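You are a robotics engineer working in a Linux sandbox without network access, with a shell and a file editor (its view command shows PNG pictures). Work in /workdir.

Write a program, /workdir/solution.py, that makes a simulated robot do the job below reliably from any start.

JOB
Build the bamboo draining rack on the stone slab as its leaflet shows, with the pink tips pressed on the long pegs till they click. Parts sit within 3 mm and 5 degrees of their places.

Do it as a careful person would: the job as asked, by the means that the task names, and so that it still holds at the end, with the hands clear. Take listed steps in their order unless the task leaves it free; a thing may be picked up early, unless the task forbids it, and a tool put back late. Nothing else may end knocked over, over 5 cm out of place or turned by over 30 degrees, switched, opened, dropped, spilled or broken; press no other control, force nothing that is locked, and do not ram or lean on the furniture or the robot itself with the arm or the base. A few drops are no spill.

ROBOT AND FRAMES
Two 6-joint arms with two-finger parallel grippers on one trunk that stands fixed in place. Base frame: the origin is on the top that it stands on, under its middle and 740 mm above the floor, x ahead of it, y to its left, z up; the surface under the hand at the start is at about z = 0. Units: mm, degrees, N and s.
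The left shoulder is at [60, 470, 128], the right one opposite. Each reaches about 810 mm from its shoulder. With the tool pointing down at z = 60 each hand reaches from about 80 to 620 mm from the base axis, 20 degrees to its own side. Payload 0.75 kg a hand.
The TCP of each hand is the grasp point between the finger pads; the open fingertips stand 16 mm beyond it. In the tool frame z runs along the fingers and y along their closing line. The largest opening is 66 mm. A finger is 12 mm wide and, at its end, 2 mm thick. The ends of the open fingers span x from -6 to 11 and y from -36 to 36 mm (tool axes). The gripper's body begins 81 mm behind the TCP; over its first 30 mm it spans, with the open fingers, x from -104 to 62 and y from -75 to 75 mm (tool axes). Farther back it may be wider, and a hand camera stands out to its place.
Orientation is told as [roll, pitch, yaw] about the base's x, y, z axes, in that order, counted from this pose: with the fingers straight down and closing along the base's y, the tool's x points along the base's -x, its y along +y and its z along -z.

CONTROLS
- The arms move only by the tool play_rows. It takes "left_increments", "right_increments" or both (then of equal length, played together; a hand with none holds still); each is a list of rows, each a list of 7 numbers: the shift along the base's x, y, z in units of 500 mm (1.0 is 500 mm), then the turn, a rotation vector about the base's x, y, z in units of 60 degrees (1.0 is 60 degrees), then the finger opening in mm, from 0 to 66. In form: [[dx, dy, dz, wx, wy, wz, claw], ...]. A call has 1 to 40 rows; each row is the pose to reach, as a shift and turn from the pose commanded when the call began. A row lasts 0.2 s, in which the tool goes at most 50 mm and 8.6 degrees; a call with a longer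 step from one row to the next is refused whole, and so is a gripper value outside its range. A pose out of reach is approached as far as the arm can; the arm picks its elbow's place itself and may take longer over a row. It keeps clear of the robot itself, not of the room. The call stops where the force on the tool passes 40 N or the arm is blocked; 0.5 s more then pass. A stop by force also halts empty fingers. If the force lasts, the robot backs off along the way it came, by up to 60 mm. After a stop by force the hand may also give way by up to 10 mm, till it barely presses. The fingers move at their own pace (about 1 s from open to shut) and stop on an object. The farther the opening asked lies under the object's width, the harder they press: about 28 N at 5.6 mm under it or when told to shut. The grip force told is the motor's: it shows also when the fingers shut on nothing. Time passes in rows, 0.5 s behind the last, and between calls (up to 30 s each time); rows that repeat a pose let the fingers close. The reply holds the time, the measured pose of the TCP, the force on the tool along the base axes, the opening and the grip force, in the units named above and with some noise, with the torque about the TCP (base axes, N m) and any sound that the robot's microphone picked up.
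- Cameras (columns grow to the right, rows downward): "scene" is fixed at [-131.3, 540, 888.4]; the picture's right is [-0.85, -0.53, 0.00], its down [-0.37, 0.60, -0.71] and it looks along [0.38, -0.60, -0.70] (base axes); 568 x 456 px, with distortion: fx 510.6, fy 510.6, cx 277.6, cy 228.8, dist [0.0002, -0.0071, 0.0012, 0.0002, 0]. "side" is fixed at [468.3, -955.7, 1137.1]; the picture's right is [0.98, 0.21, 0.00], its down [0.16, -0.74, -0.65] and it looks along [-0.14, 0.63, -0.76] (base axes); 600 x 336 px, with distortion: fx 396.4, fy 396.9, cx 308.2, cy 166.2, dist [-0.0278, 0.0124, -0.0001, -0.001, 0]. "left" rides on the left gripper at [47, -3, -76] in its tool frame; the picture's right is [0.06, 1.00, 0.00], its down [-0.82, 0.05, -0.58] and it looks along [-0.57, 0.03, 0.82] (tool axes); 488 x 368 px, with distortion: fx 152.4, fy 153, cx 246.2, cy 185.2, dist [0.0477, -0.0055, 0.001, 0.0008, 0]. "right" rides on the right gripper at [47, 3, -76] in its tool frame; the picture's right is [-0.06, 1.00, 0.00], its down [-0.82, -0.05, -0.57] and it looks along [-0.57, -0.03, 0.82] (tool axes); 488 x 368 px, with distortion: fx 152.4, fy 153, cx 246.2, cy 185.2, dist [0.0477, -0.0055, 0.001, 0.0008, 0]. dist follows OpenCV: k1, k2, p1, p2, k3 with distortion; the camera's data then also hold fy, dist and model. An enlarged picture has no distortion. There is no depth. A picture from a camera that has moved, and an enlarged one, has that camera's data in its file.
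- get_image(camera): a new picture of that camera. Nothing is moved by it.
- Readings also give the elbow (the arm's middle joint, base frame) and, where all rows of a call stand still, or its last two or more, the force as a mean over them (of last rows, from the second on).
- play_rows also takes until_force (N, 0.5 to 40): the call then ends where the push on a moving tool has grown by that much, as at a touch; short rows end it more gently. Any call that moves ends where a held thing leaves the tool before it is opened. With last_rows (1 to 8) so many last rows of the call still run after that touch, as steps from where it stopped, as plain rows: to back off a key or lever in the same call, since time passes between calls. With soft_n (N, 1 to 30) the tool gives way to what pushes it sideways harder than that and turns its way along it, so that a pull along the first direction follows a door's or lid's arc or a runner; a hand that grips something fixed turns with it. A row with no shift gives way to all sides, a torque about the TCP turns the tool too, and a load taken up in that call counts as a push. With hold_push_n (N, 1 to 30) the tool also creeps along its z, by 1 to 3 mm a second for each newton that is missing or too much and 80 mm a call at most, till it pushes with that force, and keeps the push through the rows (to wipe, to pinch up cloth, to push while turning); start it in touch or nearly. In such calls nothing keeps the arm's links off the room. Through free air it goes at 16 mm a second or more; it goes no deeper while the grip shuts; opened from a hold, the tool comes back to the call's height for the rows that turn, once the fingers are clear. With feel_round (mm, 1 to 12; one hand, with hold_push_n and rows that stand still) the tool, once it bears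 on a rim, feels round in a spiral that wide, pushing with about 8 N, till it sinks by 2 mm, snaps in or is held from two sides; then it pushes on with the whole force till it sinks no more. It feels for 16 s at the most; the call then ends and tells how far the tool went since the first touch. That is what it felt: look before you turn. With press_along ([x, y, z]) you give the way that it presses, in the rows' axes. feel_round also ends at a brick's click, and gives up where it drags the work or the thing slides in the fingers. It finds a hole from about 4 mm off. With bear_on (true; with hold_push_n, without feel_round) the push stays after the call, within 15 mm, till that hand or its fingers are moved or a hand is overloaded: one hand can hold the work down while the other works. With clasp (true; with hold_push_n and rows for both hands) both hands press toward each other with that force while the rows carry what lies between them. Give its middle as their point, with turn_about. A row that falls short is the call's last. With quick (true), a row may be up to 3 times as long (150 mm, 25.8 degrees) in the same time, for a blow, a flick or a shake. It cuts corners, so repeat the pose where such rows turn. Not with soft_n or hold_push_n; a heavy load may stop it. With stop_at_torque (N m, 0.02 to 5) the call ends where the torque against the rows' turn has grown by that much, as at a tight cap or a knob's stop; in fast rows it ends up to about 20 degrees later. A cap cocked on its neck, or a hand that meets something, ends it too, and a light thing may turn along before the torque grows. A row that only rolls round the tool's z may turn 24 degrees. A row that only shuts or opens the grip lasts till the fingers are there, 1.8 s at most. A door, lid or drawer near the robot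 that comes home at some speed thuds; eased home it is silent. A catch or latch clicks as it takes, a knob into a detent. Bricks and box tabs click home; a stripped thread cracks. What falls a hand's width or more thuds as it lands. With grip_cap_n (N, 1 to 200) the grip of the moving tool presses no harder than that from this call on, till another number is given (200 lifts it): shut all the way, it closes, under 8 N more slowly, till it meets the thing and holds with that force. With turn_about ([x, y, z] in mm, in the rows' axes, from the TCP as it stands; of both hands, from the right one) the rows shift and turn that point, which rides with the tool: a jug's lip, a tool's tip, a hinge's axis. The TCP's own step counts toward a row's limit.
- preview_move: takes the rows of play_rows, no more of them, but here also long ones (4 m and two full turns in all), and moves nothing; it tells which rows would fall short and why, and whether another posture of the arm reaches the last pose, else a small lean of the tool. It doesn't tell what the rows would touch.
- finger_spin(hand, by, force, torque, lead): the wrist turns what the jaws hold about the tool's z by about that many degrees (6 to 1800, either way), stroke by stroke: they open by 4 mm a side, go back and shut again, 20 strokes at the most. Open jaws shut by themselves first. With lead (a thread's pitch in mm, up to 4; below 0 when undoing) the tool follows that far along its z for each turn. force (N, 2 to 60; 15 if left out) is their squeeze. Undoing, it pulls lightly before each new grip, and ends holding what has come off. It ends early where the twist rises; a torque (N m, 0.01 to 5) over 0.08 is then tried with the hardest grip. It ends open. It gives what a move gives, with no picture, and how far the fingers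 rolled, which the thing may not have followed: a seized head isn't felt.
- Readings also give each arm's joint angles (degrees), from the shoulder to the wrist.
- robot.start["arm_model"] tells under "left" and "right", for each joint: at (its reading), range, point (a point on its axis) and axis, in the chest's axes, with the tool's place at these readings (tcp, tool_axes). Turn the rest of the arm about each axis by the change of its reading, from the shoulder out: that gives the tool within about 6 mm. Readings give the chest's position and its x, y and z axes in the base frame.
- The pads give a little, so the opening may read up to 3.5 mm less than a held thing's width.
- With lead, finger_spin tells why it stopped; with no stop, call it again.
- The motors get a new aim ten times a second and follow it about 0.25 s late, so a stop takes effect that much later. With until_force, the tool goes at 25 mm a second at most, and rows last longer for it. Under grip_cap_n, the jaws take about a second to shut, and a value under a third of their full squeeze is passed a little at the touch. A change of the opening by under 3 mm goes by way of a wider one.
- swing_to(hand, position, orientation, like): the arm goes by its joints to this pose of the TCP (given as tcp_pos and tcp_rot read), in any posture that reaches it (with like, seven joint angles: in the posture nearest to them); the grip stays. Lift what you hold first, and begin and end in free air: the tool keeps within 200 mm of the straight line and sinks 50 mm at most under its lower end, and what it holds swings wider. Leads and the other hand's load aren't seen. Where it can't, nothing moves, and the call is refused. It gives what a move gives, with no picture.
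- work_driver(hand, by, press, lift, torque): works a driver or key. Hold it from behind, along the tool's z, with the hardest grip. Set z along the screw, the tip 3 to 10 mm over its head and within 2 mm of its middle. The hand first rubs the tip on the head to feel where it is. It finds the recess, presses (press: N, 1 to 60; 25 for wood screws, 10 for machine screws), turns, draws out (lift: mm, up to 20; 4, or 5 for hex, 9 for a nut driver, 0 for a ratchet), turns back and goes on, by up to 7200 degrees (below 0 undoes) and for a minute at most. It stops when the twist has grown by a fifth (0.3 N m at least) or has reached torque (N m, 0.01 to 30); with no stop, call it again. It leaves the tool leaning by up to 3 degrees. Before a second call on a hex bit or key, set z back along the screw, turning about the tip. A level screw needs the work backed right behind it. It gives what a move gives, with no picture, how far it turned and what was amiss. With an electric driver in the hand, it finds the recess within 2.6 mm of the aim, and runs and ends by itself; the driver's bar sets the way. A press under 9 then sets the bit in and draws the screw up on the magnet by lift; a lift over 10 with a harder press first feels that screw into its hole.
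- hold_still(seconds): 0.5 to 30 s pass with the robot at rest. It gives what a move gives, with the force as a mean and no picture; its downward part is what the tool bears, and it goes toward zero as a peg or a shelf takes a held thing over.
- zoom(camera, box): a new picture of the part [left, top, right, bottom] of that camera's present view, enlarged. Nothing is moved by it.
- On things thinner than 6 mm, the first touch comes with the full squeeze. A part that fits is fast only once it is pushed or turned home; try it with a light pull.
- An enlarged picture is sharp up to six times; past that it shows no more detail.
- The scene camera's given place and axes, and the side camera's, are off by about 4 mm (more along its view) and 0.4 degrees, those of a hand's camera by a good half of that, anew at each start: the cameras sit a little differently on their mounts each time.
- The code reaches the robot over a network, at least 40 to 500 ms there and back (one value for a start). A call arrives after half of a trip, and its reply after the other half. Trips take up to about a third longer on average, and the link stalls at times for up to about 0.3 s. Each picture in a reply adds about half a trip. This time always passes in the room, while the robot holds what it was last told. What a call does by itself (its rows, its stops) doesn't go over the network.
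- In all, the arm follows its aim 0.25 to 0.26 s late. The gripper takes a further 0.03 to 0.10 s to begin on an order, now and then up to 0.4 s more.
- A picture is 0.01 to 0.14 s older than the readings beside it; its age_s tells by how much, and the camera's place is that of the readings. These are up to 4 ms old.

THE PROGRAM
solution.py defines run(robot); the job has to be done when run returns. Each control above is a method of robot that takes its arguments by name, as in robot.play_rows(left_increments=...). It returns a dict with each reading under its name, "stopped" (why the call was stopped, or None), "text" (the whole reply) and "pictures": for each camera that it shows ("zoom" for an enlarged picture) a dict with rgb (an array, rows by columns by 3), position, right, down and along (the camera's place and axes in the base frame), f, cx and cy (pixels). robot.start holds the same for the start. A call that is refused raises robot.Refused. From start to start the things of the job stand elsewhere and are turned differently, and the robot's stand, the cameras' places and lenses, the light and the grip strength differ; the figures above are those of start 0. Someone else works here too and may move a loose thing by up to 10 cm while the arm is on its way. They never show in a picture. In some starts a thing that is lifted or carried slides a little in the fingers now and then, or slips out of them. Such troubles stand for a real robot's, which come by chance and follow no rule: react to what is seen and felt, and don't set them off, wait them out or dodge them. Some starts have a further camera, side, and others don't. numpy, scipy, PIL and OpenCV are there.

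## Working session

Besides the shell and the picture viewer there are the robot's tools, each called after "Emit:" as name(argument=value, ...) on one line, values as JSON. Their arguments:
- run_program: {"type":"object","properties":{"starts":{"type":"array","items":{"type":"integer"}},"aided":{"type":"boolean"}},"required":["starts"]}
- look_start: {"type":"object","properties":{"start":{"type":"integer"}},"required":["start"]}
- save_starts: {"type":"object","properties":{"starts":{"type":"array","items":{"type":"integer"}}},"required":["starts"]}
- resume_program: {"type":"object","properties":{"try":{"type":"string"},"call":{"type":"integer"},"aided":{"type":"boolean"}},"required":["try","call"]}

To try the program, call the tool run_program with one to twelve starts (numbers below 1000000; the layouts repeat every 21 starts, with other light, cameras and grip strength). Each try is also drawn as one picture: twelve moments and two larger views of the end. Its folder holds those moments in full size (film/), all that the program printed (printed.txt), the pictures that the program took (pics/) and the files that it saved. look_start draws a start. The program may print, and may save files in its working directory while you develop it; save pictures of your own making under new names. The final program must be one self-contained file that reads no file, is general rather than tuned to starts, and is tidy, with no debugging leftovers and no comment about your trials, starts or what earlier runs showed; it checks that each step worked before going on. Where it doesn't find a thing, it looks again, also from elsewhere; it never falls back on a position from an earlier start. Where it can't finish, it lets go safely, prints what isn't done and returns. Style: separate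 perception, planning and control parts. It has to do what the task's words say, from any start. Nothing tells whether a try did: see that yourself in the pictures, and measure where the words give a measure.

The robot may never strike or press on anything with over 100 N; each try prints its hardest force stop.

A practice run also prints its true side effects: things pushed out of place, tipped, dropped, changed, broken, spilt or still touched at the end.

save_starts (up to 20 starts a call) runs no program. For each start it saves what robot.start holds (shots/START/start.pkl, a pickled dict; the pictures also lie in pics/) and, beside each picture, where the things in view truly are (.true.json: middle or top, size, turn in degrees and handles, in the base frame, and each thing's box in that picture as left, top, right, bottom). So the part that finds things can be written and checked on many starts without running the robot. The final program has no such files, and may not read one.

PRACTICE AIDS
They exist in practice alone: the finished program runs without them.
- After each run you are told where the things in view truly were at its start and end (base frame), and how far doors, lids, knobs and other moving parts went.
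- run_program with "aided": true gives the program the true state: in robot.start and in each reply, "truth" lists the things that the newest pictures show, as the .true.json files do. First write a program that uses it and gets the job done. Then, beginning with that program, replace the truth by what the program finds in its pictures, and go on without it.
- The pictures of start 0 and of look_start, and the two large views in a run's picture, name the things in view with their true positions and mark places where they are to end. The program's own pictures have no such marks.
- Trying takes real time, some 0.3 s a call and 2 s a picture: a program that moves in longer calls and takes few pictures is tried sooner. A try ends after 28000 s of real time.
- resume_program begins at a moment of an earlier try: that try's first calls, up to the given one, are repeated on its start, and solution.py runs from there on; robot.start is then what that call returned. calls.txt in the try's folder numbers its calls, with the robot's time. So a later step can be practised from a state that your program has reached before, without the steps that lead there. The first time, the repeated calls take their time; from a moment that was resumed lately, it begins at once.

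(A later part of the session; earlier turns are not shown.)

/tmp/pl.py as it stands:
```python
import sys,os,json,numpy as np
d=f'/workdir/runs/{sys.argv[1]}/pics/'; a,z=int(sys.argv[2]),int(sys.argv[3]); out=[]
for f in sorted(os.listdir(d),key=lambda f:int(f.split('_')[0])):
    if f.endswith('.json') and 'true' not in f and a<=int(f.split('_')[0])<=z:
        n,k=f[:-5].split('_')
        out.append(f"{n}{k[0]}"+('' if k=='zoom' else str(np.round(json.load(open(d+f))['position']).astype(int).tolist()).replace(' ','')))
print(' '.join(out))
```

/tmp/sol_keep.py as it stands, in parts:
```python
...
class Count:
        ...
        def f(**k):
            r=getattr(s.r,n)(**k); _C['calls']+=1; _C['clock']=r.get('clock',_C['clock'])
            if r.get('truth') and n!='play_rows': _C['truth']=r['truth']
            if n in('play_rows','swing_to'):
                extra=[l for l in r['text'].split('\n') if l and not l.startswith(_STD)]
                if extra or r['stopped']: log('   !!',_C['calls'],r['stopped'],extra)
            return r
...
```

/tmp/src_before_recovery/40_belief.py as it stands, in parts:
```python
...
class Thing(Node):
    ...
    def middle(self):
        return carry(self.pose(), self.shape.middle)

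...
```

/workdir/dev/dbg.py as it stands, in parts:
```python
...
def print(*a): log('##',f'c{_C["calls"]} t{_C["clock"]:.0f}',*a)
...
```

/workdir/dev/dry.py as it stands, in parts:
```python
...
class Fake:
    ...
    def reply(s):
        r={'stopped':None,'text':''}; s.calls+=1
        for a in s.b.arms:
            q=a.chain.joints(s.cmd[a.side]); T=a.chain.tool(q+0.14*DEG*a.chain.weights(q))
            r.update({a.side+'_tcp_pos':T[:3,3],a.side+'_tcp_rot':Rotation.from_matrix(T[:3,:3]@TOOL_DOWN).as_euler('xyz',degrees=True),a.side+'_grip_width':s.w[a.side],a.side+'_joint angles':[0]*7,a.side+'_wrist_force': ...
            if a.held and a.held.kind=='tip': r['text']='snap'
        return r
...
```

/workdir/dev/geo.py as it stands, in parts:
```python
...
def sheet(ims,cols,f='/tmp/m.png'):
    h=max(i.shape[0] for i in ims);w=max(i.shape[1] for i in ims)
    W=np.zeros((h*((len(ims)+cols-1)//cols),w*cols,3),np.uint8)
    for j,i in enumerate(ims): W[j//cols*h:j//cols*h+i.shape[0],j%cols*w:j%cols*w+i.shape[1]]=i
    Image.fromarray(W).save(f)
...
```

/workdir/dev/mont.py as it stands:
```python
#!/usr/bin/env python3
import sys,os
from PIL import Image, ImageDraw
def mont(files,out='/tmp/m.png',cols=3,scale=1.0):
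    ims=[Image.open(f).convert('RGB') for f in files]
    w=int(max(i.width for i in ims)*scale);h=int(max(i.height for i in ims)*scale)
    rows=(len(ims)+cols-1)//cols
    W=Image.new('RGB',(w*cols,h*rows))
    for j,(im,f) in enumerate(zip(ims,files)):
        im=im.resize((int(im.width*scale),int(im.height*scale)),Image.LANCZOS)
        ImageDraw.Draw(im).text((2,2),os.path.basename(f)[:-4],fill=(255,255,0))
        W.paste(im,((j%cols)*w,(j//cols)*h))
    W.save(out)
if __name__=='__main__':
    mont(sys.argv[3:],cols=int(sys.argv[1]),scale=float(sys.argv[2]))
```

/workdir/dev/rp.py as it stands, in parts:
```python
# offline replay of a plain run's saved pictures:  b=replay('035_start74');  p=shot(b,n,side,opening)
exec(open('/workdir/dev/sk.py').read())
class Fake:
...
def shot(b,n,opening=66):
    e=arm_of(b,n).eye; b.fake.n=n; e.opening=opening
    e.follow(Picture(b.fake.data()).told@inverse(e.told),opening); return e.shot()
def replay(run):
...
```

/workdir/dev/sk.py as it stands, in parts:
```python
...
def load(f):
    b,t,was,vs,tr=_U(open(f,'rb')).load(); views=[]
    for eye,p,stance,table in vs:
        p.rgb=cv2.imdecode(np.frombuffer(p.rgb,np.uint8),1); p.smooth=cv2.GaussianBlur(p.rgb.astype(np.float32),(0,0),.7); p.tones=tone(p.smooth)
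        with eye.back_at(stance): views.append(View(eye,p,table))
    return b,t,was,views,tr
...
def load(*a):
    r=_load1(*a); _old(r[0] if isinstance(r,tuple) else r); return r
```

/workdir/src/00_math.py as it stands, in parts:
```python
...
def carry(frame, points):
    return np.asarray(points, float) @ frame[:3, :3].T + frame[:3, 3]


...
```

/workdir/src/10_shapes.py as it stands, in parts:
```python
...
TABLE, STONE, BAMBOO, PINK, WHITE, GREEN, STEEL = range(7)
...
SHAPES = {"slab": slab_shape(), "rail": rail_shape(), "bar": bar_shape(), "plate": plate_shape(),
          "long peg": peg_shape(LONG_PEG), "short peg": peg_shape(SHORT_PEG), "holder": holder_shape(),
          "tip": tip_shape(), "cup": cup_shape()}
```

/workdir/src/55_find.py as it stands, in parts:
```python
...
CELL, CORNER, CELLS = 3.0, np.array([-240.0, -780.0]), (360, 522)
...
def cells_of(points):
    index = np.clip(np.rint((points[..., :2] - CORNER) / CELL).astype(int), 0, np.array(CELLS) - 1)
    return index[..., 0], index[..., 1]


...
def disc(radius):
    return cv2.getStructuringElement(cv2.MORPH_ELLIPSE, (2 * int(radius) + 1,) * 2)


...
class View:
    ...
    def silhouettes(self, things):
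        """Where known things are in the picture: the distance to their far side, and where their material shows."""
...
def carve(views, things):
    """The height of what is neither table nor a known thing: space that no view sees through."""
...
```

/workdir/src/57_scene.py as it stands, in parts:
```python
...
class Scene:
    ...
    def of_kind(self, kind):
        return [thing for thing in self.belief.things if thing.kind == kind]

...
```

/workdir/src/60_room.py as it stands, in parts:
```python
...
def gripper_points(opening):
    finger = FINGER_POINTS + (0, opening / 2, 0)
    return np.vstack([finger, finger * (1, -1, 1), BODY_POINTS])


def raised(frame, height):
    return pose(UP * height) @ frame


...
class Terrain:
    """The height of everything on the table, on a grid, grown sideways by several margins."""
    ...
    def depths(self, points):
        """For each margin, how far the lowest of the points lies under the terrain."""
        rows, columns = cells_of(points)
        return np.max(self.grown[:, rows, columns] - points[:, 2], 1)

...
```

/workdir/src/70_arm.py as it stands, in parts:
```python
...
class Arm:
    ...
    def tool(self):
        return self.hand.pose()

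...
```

View /tmp/m.png

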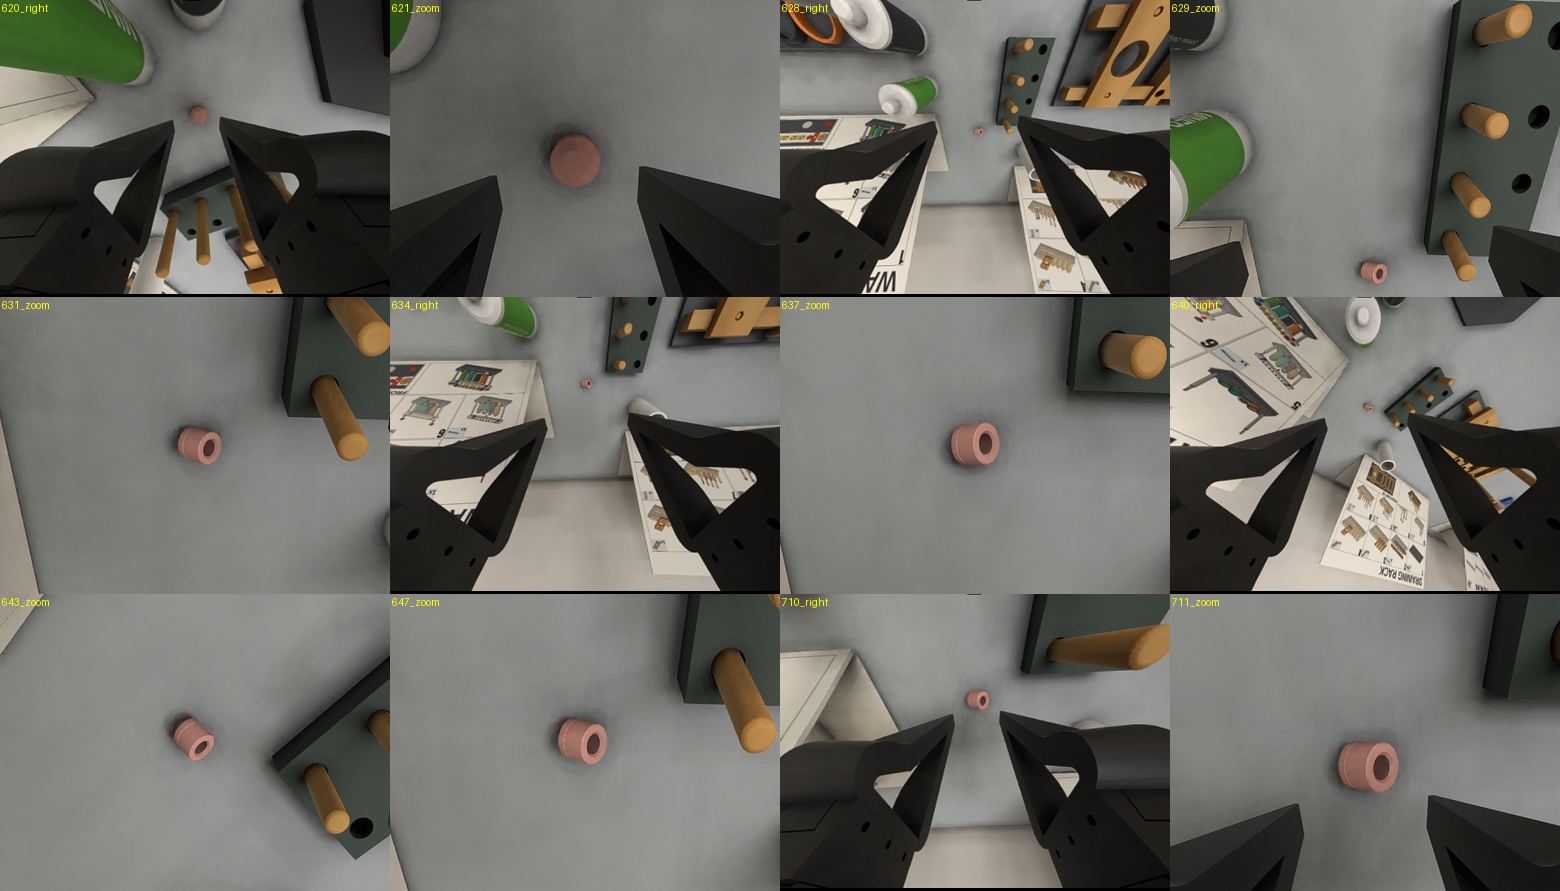

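```bash
cd /workdir; sed -n '/def best_move/,$p' src/65_grasps.py; grep -n -i "tip" src/10_shapes.py; sed -n '/^class Shape/,/^def /p' src/10_shapes.py | head -90; sed -n '/^def tip/,/^def /p' src/10_shapes.py; sed -n 1,20p src/60_room.py
```

```text
    def best_move(self, things, seats):
        """A move to the seat that has the fewest easy ones, or by way of the table if it has none."""
        options, awkward = self.moves(things, seats), things[0].awkward
        easy = [0 if awkward else sum(move.cost < EASY for move in moves) for moves in options]
        index = min(range(len(seats)), key=lambda i: (easy[i] == 0, easy[i], -options[i][0].cost * (1 if easy[i] else -1)))
        move = options[index][0]._replace(cost=options[index][0].cost + 25 * things[0].doubtful)
        if move.cost < EASY:
            return move
        rests = [np.eye(4)] * (not move.thing.kind.endswith("peg")) + [tipped(move.thing.shape)] * awkward
        detours = [self.detour(thing, seats[index], rest) for thing in things for rest in rests]
        return min([move] + detours, key=lambda option: option.cost + 5 * (option is not move))

    def vantage(self, spot, height, used=()):
        """An arm and a tool pose from which its camera sees a spot well, if possible not from a place used before."""
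        best = (np.inf, None, None)
        for arm in [arm for arm in self.arms if arm.held] or self.arms:
            bearing, points, terrain = np.arctan2(*(spot - arm.chain.shoulder)[1::-1]), moving_points(arm), self.terrain(arm.held)
            for swing, tilt, ahead in itertools.product((0, 45, -45, 90, -90, 140, -140), (0, 14, 28), (0, 70, 150)):
                tool = flat(*spot[:2], height, bearing + swing * DEG) @ pose((-ahead, 0, 0), leaning(tilt))
                camera = tool @ arm.eye.node.value
                seen = carry(inverse(camera), spot)
                sight = spot + (0, 0, 25) + np.linspace(0.1, 0.9, 17)[:, None] * (camera[:3, 3] - spot)
                cost = (0.3 * awkwardness(arm.chain, tool) + max(terrain.lift(carry(tool, points)), 0) / 10 + ahead / 150
                        + 6 * abs(seen[1] / seen[2] + 0.4) + 3 * (terrain.depths(sight)[0] > 0) + abs(swing) / 200
                        + sum(3 * (np.linalg.norm(camera[:3, 3] - other) < 90) for other in used) + self.penalty(arm, tool))
                best = min(best, (cost, arm, tool), key=lambda option: option[0])
        return best[1:]

    def showing(self, arm, tool):
        """A pose above everything near the given one, where the held part is seen against something unlike it."""
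        thing, terrain, points = arm.held, self.terrain(arm.held), moving_points(arm)
        others = [(other.shape, other.pose()) for other in self.scene.belief.things if other is not thing]
        corners = carry(thing.value, box_points(thing.shape.low - 3, thing.shape.high + 3, 1e3))
        options = []
        for shift in itertools.product((0, 35, -35, 70, -70), repeat=2):
            spot = flat(*shift) @ tool
            spot = attainable(arm.chain, spot, max(terrain.lift(carry(spot, points)), 0))
            camera = (spot @ arm.eye.node.value)[:3, 3]
            behind = trace(others, camera, unit(carry(spot, corners) - camera))[2]
            options.append((np.sum(behind == thing.shape.material) + np.linalg.norm((spot - tool)[:3, 3]) / 70
                            + min(awkwardness(arm.chain, spot), 6) / 3, spot))
        return min(options, key=lambda option: option[0])[1]
156:TIP_RADIUS, TIP_HEIGHT = 8.5, 18.5
223:def tip_shape():
225:    shape.add_turned(0, 0, [(TIP_RADIUS, 0, 0.5), (TIP_RADIUS, TIP_HEIGHT - 4, 0.5), (4.5, TIP_HEIGHT, 0.5)])
239:          "tip": tip_shape(), "cup": cup_shape()}
class Shape:
    """A rigid part as boxes and upright cones, with points along the edges that it can show."""

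    STEP = 1.5

    def __init__(self, material):
        self.material = material
        self.boxes, self.cones, self.holes, self.rows = [], [], [], []

    def add_box(self, low, high):
        self.boxes.append((low, high))

    def add_point(self, corner, along, face, other, fillet):
        """A point of the edge, rounded by the fillet, between two faces with the given normals."""
        face, other = np.array(face, float), np.array(other, float)
        self.rows.append(np.r_[corner - fillet * (face + other) / (1 + face @ other), along, face, other, fillet, 0])

    def add_line(self, start, end, face, other, fillet, margin=1.0):
        start, end = np.array(start, float), np.array(end, float)
        along = unit(end - start)
        for s in np.arange(margin + self.STEP / 2, np.linalg.norm(end - start) - margin, self.STEP):
            self.add_point(start + s * along, along, face, other, fillet)

    def add_ring(self, x, y, z, radius, face=(0, 1), other=(0, 1), fillet=0.0):
        """A circular edge; the normals of its faces are given as (outward, upward)."""
        count = int(max(12, 2 * np.pi * radius / self.STEP))
        for angle in np.arange(count) * 2 * np.pi / count:
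            out = np.array([np.cos(angle), np.sin(angle), 0])
            self.add_point(out * radius + (x, y, z), np.cross(UP, out), out * face[0] + UP * face[1],
                           out * other[0] + UP * other[1], fillet)

    def add_hole(self, x, y, z, radius, through=1e4):
        self.holes.append((x, y, z, radius, through))
        self.add_ring(x, y, z, radius)

    def add_turned(self, x, y, profile, material=None):
        """A turned solid from its profile of (radius, height, fillet), bottom first."""
        normals = [(0, -1)]
        for (r0, z0, f0), (r1, z1, f1) in zip(profile, profile[1:]):
            normals.append(unit(np.array([z1 - z0, r0 - r1], float)))
            if z1 > z0:
                self.cones.append((x, y, r0, z0, r1, z1, self.material if material is None else material))
            if z1 > z0 and r0 == r1:
                for z in np.arange(z0 + f0 + self.STEP / 2, z1 - f1, self.STEP):
                    self.rows += [np.r_[x, y, z, UP, np.zeros(6), r0, side] for side in (-1, 1)]
        for (radius, z, fillet), face, other in zip(profile, normals, normals[1:] + [(0, 1)]):
            self.add_ring(x, y, z, radius, face, other, fillet)

    def add_prism(self, outline, half_width, fillet):
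        """The edges of an anticlockwise outline in x and z, drawn out along y."""
        corners = np.array([(x, 0, z) for x, z in outline], float)
        across = np.array([0.0, 1.0, 0.0])
        for before, here, after in zip(np.roll(corners, 1, 0), corners, np.roll(corners, -1, 0)):
            face, last = unit(np.cross(across, after - here)), unit(np.cross(across, here - before))
            for side in (-across, across):
                self.add_line(here + side * half_width, after + side * half_width, face, side, fillet)
            if last @ (after - here) < 0:
                self.add_line(here - across * half_width, here + across * half_width, face, last, fillet)

    def add_block(self, half_length, half_width, height, fillet):
        self.add_box((-half_length, -half_width, 0), (half_length, half_width, height))
        self.add_prism([(-half_length, 0), (half_length, 0), (half_length, height), (-half_length, height)],
                       half_width, fillet)

    def finish(self):
        self.rows = np.array(self.rows)
        self.rank = (np.arange(len(self.rows)) * 0.381966) % 1
        self.fillet = np.where(self.rows[:, 13] == 0, self.rows[:, 12], 0)
        self.boxes = np.array(self.boxes, float).reshape(-1, 2, 3)
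        corners = [c for box in self.boxes for c in box]
        for x, y, r0, z0, r1, z1, _ in self.cones:
            corners += [(x - max(r0, r1), y - max(r0, r1), z0), (x + max(r0, r1), y + max(r0, r1), z1)]
        self.low, self.high = np.min(corners, 0), np.max(corners, 0)
        self.round = not len(self.boxes)
        low, high = (self.low, self.high) if self.round else (self.boxes[:, 0].min(0), self.boxes[:, 1].max(0))
        self.middle, self.size = (low + high) / 2, high - low
        return self

    def edges(self, eye):
        """Edge points and their tangents as seen from the eye, in the part's frame, and which show both faces."""
        centre, along, face, other = (self.rows[:, i:i + 3] for i in (0, 3, 6, 9))
        radius, side = self.rows[:, 12:13], self.rows[:, 13:14]
        sight = eye - centre
        normal, outward = unit(np.cross(along, sight)), unit(face + other)
        normal *= np.where(side != 0, side, np.sign(np.sum(normal * outward, 1, keepdims=True)))
        both = (np.sum(face * sight, 1) > 0) & (np.sum(other * sight, 1) > 0)
        normal[both] = outward[both]
        return centre + radius * normal, along, both & (np.sum(face * other, 1) < 0.99)

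    @staticmethod
def tip_shape():
    shape = Shape(PINK)
    shape.add_turned(0, 0, [(TIP_RADIUS, 0, 0.5), (TIP_RADIUS, TIP_HEIGHT - 4, 0.5), (4.5, TIP_HEIGHT, 0.5)])
    shape.add_hole(0, 0, 0, 4.6)
    return shape.finish()


def cup_shape():

# ======================================================================== planning: room to move

def finger_points():
    """One finger in slices, in tool axes, with y counted from its pad."""
    levels, slices = (-81, -57, -42, FINGERTIP_Z), []
    bounds = ((-27.5, -27.5, -22, -1), (7, 7, 5.8, 0), (24, 24, 24.5, 9), (42, 32.5, 31.5, 2))
    for z in (FINGERTIP_Z, 8, 0, -10, -20, -31, -42, -57, -70):
        x0, y0, x1, y1 = (np.interp(z, levels, bound) for bound in bounds)
        slices.append(box_points((x0, y0, z), (x1, y1, z), 8))
    return np.vstack(slices)


HIGHEST = 330.0
FINGER_POINTS = finger_points()
BODY_POINTS = np.vstack([box_points((-23, -76, -98), (23, 76, -74), 12), box_points((23, -11, -93), (63, 11, -71), 11),
                         carry(pose((-82.5, 0, -102), turn((0, 24 * DEG, 0))), box_points((-23, -22, -24), (23, 22, 0), 12)),
                         box_points((-60, -22, -134), (-36, 22, -110), 12), box_points((-36, -24, -134), (-24, 24, -80), 14),
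                         box_points((-42, -42, -230), (42, 42, -134), 28)])
```

```bash
cd /workdir; python3 /tmp/pl.py 043_start98 470 680; python3 - <<'E'
from PIL import Image
import glob
im=Image.open('/workdir/runs/043_start97/film.png'); print(im.size); im.crop((0,600,1280,1000)).save('/tmp/m.png')
E
```

```text
477z 482r[419,-424,122] 483z 490r[328,-65,252] 491z 494r[330,-61,248] 495z 497z 507z 512r[256,-246,132] 513z 520r[236,-56,264] 521z 524r[238,-54,257] 525z 527z 537z 543r[560,-419,140] 544z 568r[572,-428,136] 569z 573r[458,-396,280] 574z 575r[458,-396,280] 576z 581r[536,-411,130] 582z 588r[265,-106,257] 589z 592r[265,-107,249] 593z 595z 607z 612r[142,-342,129] 613z 618r[334,-135,263] 619z 622r[336,-96,256] 623z 625z 635z 640r[188,-387,193] 641z 648r[434,-156,203] 649z 652r[365,-154,197] 653z 655z 664z 669r[224,-404,194] 670z 677r[195,-156,202] 678z
(1280, 1000)
```

```bash
cd /workdir/runs/043_start98/pics; cp /tmp/m.png /tmp/e97.png; python3 /workdir/dev/mont.py 4 0.8 543_right.png 568_right.png 573_right.png 581_right.png; python3 - <<'E'
from PIL import Image
a=Image.open('/tmp/m.png').convert('RGB'); b=Image.open('/tmp/e97.png').convert('RGB')
c=Image.new('RGB',(max(a.width,b.width),a.height+b.height)); c.paste(a,(0,0)); c.paste(b,(0,a.height)); c.save('/tmp/m.png')
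E
sed -n 528,568p ../calls.txt | awk '{printf "%s:%s:%s ", $1,$2,substr($4,1,2)}'
```

```text
528:851.0:sw 529:851.1:ge 530:851.2:zo 531:855.3:pl 532:858.3:pl 533:859.9:pl 534:866.4:pl 535:867.2:sw 536:867.2:ge 537:867.4:zo 538:870.2:pl 539:871.0:sw 540:871.0:ge 541:871.1:zo 542:874.5:pl 543:874.6:zo 544:877.7:pl 545:880.7:pl 546:883.7:pl 547:890.3:pl 548:893.1:pl 549:894.7:pl 550:895.7:pl 551:897.2:pl 552:898.6:pl 553:899.4:sw 554:899.5:zo 555:900.1:pr 556:900.2:pr 557:905.0:pl 558:905.8:sw 559:905.9:ge 560:906.0:zo 561:910.1:pl 562:911.9:pl 563:917.3:pl 564:918.1:sw 565:918.2:ge 566:918.3:zo 567:921.1:pl 568:921.9:sw 
```

View /tmp/m.png

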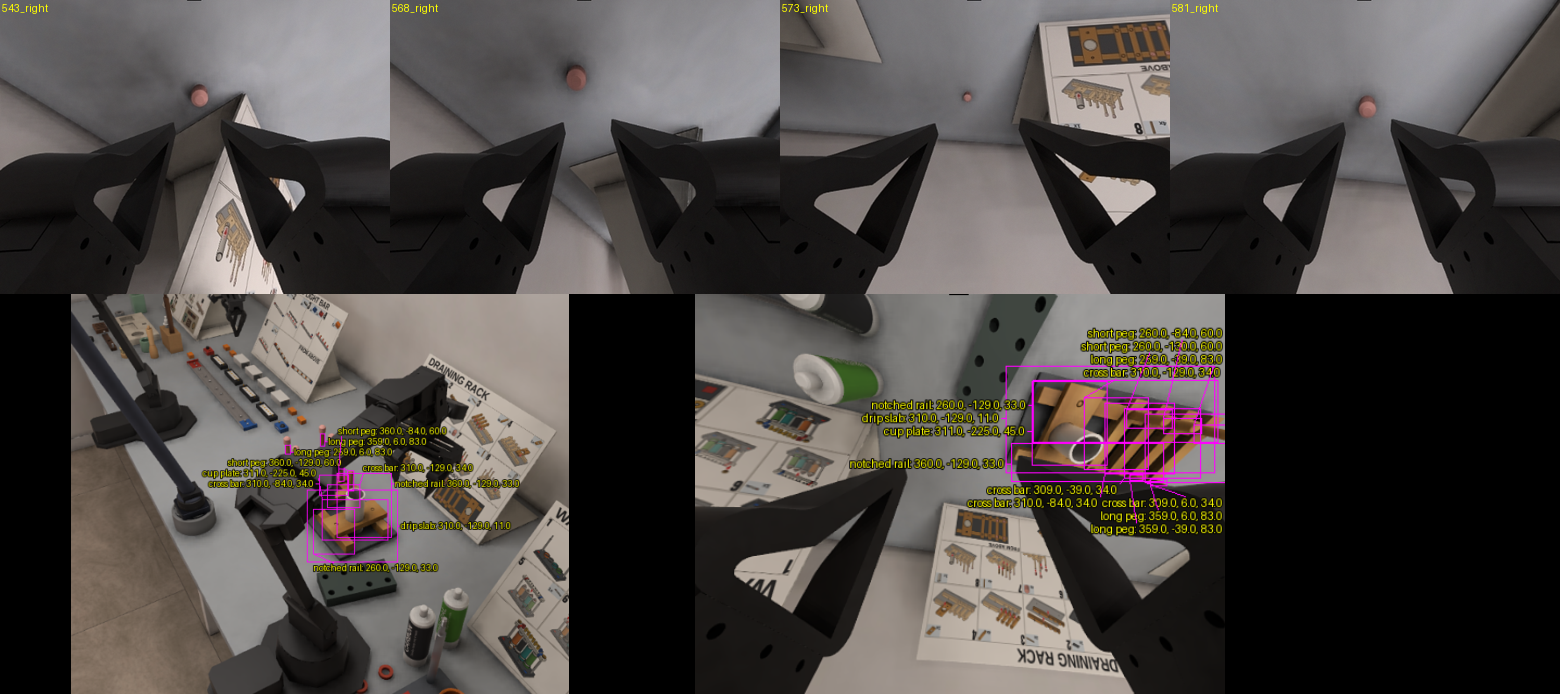

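```bash
cd /workdir; cat > /tmp/r98.py <<'E'
exec(open('/workdir/dev/rp.py').read())
b=replay('043_start98'); a=b.arms[0]; e=a.eye
print([t.middle().round() for t in b.scene.of_kind('tip')])
h=b.scene.strangers
im=cv2.applyColorMap(np.clip(h,0,255).astype(np.uint8),cv2.COLORMAP_JET); k=4
im=cv2.resize(im,None,fx=k,fy=k,interpolation=cv2.INTER_NEAREST)
for n,c in ((543,(255,255,255)),(568,(255,0,255)),(581,(0,0,0))):
    shot(b,n,40); T=a.tool(); print(n,T[:3,3].round(),T[:3,2].round(2),T[:3,0].round(2))
    T=raised(T,20-T[2,3]); P=carry(T,gripper_points(40)); print(Terrain([],h).depths(P))
    for p in P:
        i=(p[:2]-CORNER)/CELL*k; cv2.circle(im,(int(i[1]),int(i[0])),1,c,-1)
x0,x1,y0,y1=[int(v) for v in ((400-CORNER[0])/CELL*k,(800-CORNER[0])/CELL*k,(-620-CORNER[1])/CELL*k,(100-CORNER[1])/CELL*k)]
im=im[x0:x1,y0:y1][::-1,::-1]
for y in range(-420,-300,9): print(y,h[cells_of(np.c_[np.arange(480,760,15),np.full(19,y)])].astype(int))
last=sorted(glob.glob('/workdir/runs/043_start97/pics/*_right.png'),key=lambda f:int(f.split('/')[-1].split('_')[0]))
r=np.vstack([cv2.imread(f)[:270] for f in (last[-5],last[-11])]); r=cv2.resize(r,(r.shape[1],im.shape[0]))
cv2.imwrite('/tmp/m.png',np.hstack([im,r]))
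E
python3 /tmp/r98.py
```

```text
[array([ 488., -409.,    9.]), array([ 200., -246.,    9.]), array([ 120., -290.,    9.])]
543 [ 595. -370.   73.] [ 0.1   0.15 -0.98] [-0.49 -0.85 -0.18]
[-3.07 -3.07 -3.07  1.66 29.33]
568 [ 593. -372.   69.] [ 0.06  0.15 -0.99] [-0.26 -0.95 -0.16]
[-3.19 -3.19 -3.19 -3.19 12.97]
581 [ 595. -399.   62.] [ 0.15  0.05 -0.99] [-0.95 -0.25 -0.16]
[-3.46 -3.46 -3.46 -3.46 13.19]
-420 [26 26  0  0  0  0  0  0  0  0  0  0  0  0  0  0  0  0  0]
-411 [26 26  0  0  0  0  0  0  0  0  0  0  0  0  0  0  0  0  0]
-402 [26  0  0  0  0  0  0  0  0  0  0  0  0  0  0  0  0  0  0]
-393 [0 0 0 0 0 0 0 0 0 0 0 0 0 0 0 0 0 0 0]
-384 [0 0 0 0 0 0 0 0 0 0 0 0 0 0 0 0 0 0 0]
-375 [0 0 0 0 0 0 0 0 0 0 0 0 0 0 0 0 0 0 0]
-366 [0 0 0 0 0 0 0 0 0 0 0 0 0 0 0 0 0 0 0]
-357 [0 0 0 0 0 0 0 0 0 0 0 0 0 0 0 0 0 0 0]
-348 [ 0  0  0  0  0  0  0  0 26 14 14  0  0 50 38  0  0  0  0]
-339 [ 0  0  0  0  0  0  0 14 38 26 14  0  0  0  0  0  0  0  0]
-330 [ 0  0  0  0  0  0 26 38 38 26 14  0  0  0  0  0  0  0  0]
-321 [ 0  0  0  0  0 14 50 62 38 26 14  0  0  0  0  0  0  0  0]
-312 [ 0  0  0  0  0 26 62 62 50 26 14  0  0  0 14  0  0  0  0]
-303 [ 0  0  0  0  0 62 74 62 38 14 14  0  0 26 14  0  0  0  0]
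```

View /tmp/m.png

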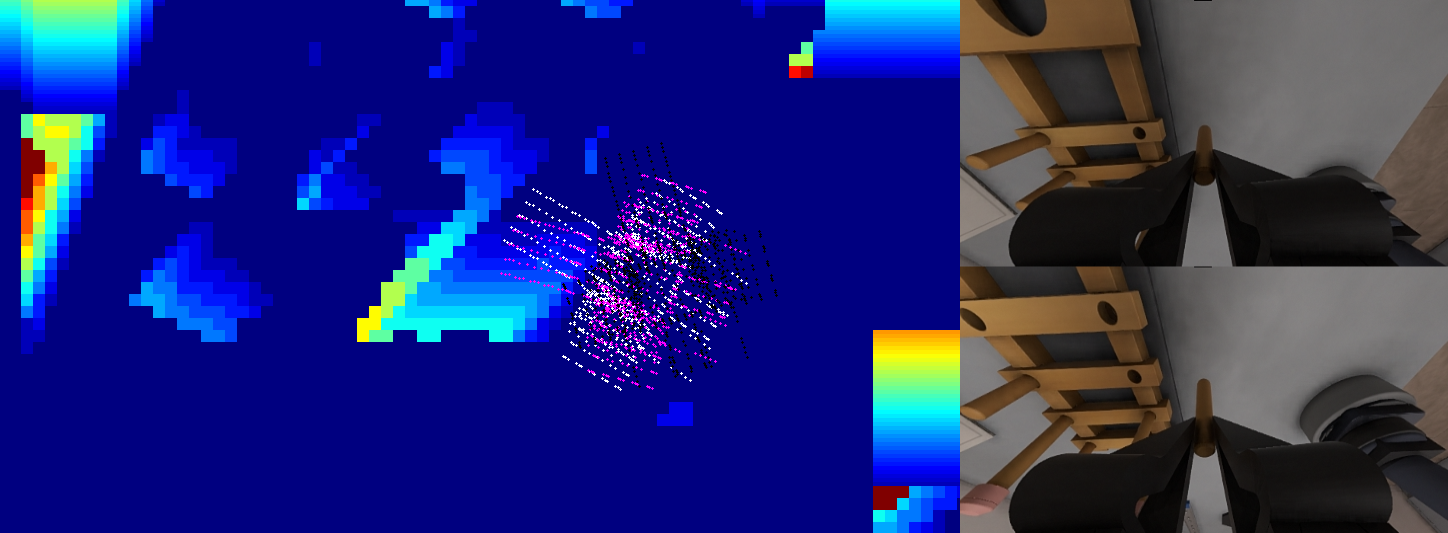

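Emit:
save_starts(starts=[95,96,97,99,100,101,102,104])

```text
shots/95: start.pkl, pics/000_scene.true.json, pics/000_right.true.json, pics/000_left.true.json, pics/000_side.true.json
shots/96: start.pkl, pics/000_scene.true.json, pics/000_right.true.json, pics/000_left.true.json, pics/000_side.true.json
shots/97: start.pkl, pics/000_scene.true.json, pics/000_right.true.json, pics/000_left.true.json, pics/000_side.true.json
shots/99: start.pkl, pics/000_scene.true.json, pics/000_right.true.json, pics/000_left.true.json, pics/000_side.true.json
shots/100: start.pkl, pics/000_scene.true.json, pics/000_right.true.json, pics/000_left.true.json, pics/000_side.true.json
shots/101: start.pkl, pics/000_scene.true.json, pics/000_right.true.json, pics/000_left.true.json, pics/000_side.true.json
shots/102: start.pkl, pics/000_scene.true.json, pics/000_right.true.json, pics/000_left.true.json, pics/000_side.true.json
shots/104: start.pkl, pics/000_scene.true.json, pics/000_right.true.json, pics/000_left.true.json, pics/000_side.true.json
```

```bash
cd /workdir; ls runs/011_start0 runs/012_start10; cat dev/det.py | head -30; cat dev/lib.py; cat > dev/keep.py <<'E'
# stores the replayed surveys of plain runs: dev/sv/START.pkl
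exec(open('/workdir/dev/rp.py').read())
import sys,copy
class _P(pickle.Pickler):
    def persistent_id(s,o):
        if isinstance(o,Fake): return ('robot',0)
        if isinstance(o,np.ndarray) and o.ndim==3 and o.size>3e5: return ('none',0)
        if isinstance(o,Shape): return ('shape',[k for k,v in SHAPES.items() if v is o][0])
        if isinstance(o,type) and globals().get(o.__name__) is o: return ('cls',o.__name__)
os.makedirs('/workdir/dev/sv',exist_ok=True)
for run in sys.argv[1:]:
    b=replay(run); vs=[]
    for v in b.views:
        p=copy.copy(v.picture); p.maps={}; p.rgb=cv2.imencode('.png',p.rgb)[1].tobytes(); p.smooth=p.tones=None; vs.append((v.eye,p,v.stance,v.table))
    del b.views
    for e in [a.eye for a in b.arms]+b.eyes: e.wide.maps={}
    for arm in b.arms: arm.reply={k:v for k,v in arm.reply.items() if k!='pictures'}
    with open(f'/workdir/dev/sv/{run.split("start")[-1]}.pkl','wb') as f: _P(f).dump((b,None,None,vs,None))
E
(python3 dev/keep.py 043_start{95,96,97,98,99} &) ; python3 dev/keep.py 043_start{100,101,102,103,104}; sleep 20; ls -la dev/sv
```

```text
runs/011_start0:
calls.txt
film.png
log.pkl
printed.txt
solution.py

runs/012_start10:
calls.txt
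film.png
log.pkl
printed.txt
solution.py
exec(open('/workdir/dev/lib.py').read())
VERB='-v' in sys.argv
_m=Scene.merit
def merit(self,root,frame,views):
    r=_m(self,root,frame,views)
    if VERB: print('   ',len(Vs),root.kind,frame[:2,3],int(yaw_of(frame)/DEG),r)
    M.append((root.kind,frame[:2,3].copy(),r[0],r[1])); return r
Scene.merit=merit
ims=[]; PK=[]; _pk=peaks
def peaks(scores,*a,**k):
    r=_pk(scores,*a,**k); PK.append(scores[r]); return r
for k in [int(a) for a in sys.argv[1:] if a[0]!='-']:
    Vs=[]; st={}; M=[]; t0=time.time()
    def each(B,arm,pic):
        sc=st.setdefault('s',Scene(B)); v=sc.view(arm.eye,pic); Vs.append(v); sc.discover(LARGE,[v])
    B,arms,cal=replay(k,each); sc=st['s']; t1=time.time(); miss1=sc.missing(LARGE)
    M.clear(); sc.review(Vs); good={}
    for kind in SMALL:
        fr=find(kind,Vs,WORKTOP); good[kind]=[f'{f[0,3]:.0f},{f[1,3]:.0f}:{s:.2f}' for f,s in zip(fr,PK[-1])]
        for f in fr[:COUNTS[kind]]: B.add(Thing(kind,f),spread([2,2,.01],.01))
    t2=time.time()
    eyes=[Eye(arms['right'].robot,B,n) for n in ('scene','side') if n in arms['right'].robot.start['pictures']]
    fixed=[sc.view(e,e.wide) for e in eyes]
    H=carve(Vs+fixed,B.things); t3=time.time()
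    errs=[]
    for kind,F in truth(k):
        c=sc.of_kind(kind)
        if not c: errs.append((kind,999,0)); continue
        t=min(c,key=lambda t:np.linalg.norm(t.pose()[:2,3]-F[:2,3])); dy=wrap(yaw_of(t.pose())-yaw_of(F))
        if kind in('slab','bar','plate'): dy=wrap(2*dy)/2
import os; os.environ['OMP_NUM_THREADS']='1'; os.environ['OPENBLAS_NUM_THREADS']='1'
import sys,json,glob,pickle,time,numpy as np,cv2
from PIL import Image
for _f in sorted(glob.glob('/workdir/src/*.py')): exec(compile(open(_f).read(),_f,'exec'))
np.set_printoptions(precision=2,suppress=True,linewidth=170)
def rd(r,side): return pose(r[side+'_tcp_pos'],Rotation.from_euler('xyz',r[side+'_tcp_rot'],degrees=True).as_matrix()@TOOL_DOWN)
def sheet(ims,cols,f='/tmp/m.png'):
    h=max(i.shape[0] for i in ims);w=max(i.shape[1] for i in ims)
    W=np.zeros((h*((len(ims)+cols-1)//cols),w*cols,3),np.uint8)
    for j,i in enumerate(ims): W[j//cols*h:j//cols*h+i.shape[0],j%cols*w:j%cols*w+i.shape[1]]=i
    Image.fromarray(W).save(f)
def plot(series,f='/tmp/m.png',w=1500,h=150):
    ims=[]
    for name,ys in series:
        ys=[np.asarray(y,float) for y in ys]; lo=min(np.nanmin(y) for y in ys); hi=max(np.nanmax(y) for y in ys)+1e-9
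        im=np.full((h,w,3),255,np.uint8); cv2.rectangle(im,(0,0),(w-1,h-1),(0,0,0))
        Y=lambda v:int(h-8-(v-lo)/(hi-lo)*(h-16))
        if lo<0<hi: cv2.line(im,(0,Y(0)),(w,Y(0)),(200,200,200))
        for y,c in zip(ys,[(0,0,255),(255,0,0),(0,160,0),(200,0,200),(0,170,170),(120,120,0)]):
            pts=[(int(10+i*(w-20)/max(1,len(y)-1)),Y(v)) for i,v in enumerate(y) if np.isfinite(v)]
            for a,b in zip(pts,pts[1:]): cv2.line(im,a,b,c,1,cv2.LINE_AA)
            for a in pts: cv2.circle(im,a,2,c,-1)
        cv2.putText(im,f'{name} [{lo:.2f},{hi:.2f}]',(4,14),0,.5,(0,0,0)); ims.append(im)
    sheet(ims,1,f)
def truth(k):
    th={}
    for f in glob.glob(f'/workdir/shots/{k}/pics/*.true.json'):
        for t in json.load(open(f))['things']: th[(t['name'],tuple(t['centre']))]=t
    return truth_of(th.values())
def truth_of(things):
    out=[];pegs=[]
    for t in things:
        n=t['name'];c=t['centre'];y=t['yaw']*DEG
        kind={'drip slab':'slab','notched rail':'rail','cross bar':'bar','cup plate':'plate','chopstick cup':'cup','peg tip':'tip'}.get(n,n)
        if kind not in SHAPES: continue
        if kind in('bar','plate'): y+=np.pi/2
        out.append([kind,flat(c[0],c[1],t['foot_top_z'][0],y)])
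        if 'peg' in kind: pegs.append((c[0],c[1],y))
    if len(pegs)==8:
        m=np.mean(pegs,0); out.append(['holder',flat(m[0],m[1],0,m[2]+np.pi/2)])
    return out
def overlay(belief,picture,camera,wanted=None,k=1.5,text=''):
    im=cv2.resize(picture.rgb,None,fx=k,fy=k,interpolation=cv2.INTER_CUBIC)
    m=cv2.resize(picture.hidden,None,fx=k,fy=k,interpolation=cv2.INTER_NEAREST)>0
    im[m,2]=np.minimum(im[m,2].astype(int)+60,255)
    e=belief.edges(picture,camera,wanted or belief.things)
    if len(e):
        off,st=e.search(4); met=np.any((st>0)&(np.abs(off)<.4+2.2*e.noise[:,None]),1)
        for px,ok in zip(e.pixels,met): cv2.circle(im,tuple((((px+.5)*k-.5)*16).astype(int)),16,(0,255,0) if ok else (255,0,0),-1,cv2.LINE_AA,4)
    cv2.putText(im,text,(4,im.shape[0]-8),0,.5,(255,255,0))
    return im
def survey_log(k): return pickle.load(open(f'/workdir/runs/{"011" if k<10 else "012"}_start{k}/log.pkl','rb'))
class Replay:
    def __init__(s,start,log): s.start=start; s.log=log; s.i=0
    def next(s): s.i+=1; return s.log[s.i-1][2]
    def get_image(s,**k): return s.next()
    def zoom(s,**k): return s.next()
def replay(k,each):
    S,log=survey_log(k); rob=Replay(S,log); B=Belief(); arms={s:Arm(rob,B,s) for s in('right','left')}; cal=[]
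    while rob.i<len(log):
        n,kw,r=log[rob.i]
        if n=='play_rows':
            side=list(kw)[0].split('_')[0]; rob.i+=1; arms[side].eye.follow(reading(r,side),r[side+'_grip_width'])
        elif n=='zoom': cal.append(arms[kw['camera']].eye.calibrate())
        else: a=arms[kw['camera']]; each(B,a,a.eye.shot())
    return B,arms,cal
def views(k):
    cams=pickle.load(open('/workdir/dev/views.pkl','rb'))[k]; out=[]
    replay(k,lambda B,arm,pic:out.append(pic)); return list(zip(out,cams))
total 79956
drwxr-xr-x 2 agent agent    4096 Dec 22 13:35 .
drwxr-xr-x 4 agent agent    4096 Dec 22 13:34 ..
-rw-r--r-- 1 agent agent 8187427 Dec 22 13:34 100.pkl
-rw-r--r-- 1 agent agent 8034200 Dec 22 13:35 101.pkl
-rw-r--r-- 1 agent agent 8128187 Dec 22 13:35 102.pkl
-rw-r--r-- 1 agent agent 8234068 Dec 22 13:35 103.pkl
-rw-r--r-- 1 agent agent 8149895 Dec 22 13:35 104.pkl
-rw-r--r-- 1 agent agent 8264433 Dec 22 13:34 95.pkl
-rw-r--r-- 1 agent agent 8092719 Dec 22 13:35 96.pkl
-rw-r--r-- 1 agent agent 8196649 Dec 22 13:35 97.pkl
-rw-r--r-- 1 agent agent 8294496 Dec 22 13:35 98.pkl
-rw-r--r-- 1 agent agent 8263857 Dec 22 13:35 99.pkl
```

```bash
cd /workdir; cat > /tmp/cv.py <<'E'
exec(open('/workdir/dev/sk.py').read())
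ims=[]
for k in sys.argv[1:]:
    b,_,_,views,_=load(f'/workdir/dev/sv/{k}.pkl'); h=carve(views,b.belief.things)
    im=np.ascontiguousarray(cv2.applyColorMap(np.clip(h,0,255).astype(np.uint8),cv2.COLORMAP_JET)[::-1,::-1,::-1][:290]); cv2.putText(im,k,(4,16),0,.6,(255,255,255)); ims.append(im)
sheet(ims,3)
E
python3 /tmp/cv.py 95 96 97 98 99 100 101 102 103 104; cp /tmp/m.png /tmp/m1.png; cat > /tmp/cw.py <<'E'
exec(open('/workdir/dev/sk.py').read())
b,_,_,views,_=load(f'/workdir/dev/sv/{sys.argv[1]}.pkl'); ims=[]
for i in map(int,sys.argv[2:]):
    v=views[i]; depth,borne=v.silhouettes(b.belief.things); bare=cv2.medianBlur((v.materials[TABLE]>.5).astype(np.uint8),3); bare=cv2.erode(cv2.morphologyEx(borne|bare,cv2.MORPH_OPEN,disc(4)),disc(1))
    im=v.picture.rgb.copy(); im[bare>0,2]=255; cv2.putText(im,str(i),(4,16),0,.6,(255,255,0)); ims.append(cv2.resize(im,(390,294)))
sheet(ims,4)
E
python3 /tmp/cw.py 98 3 4 5 6 7 9 10 13
```

```text
(no output)
```

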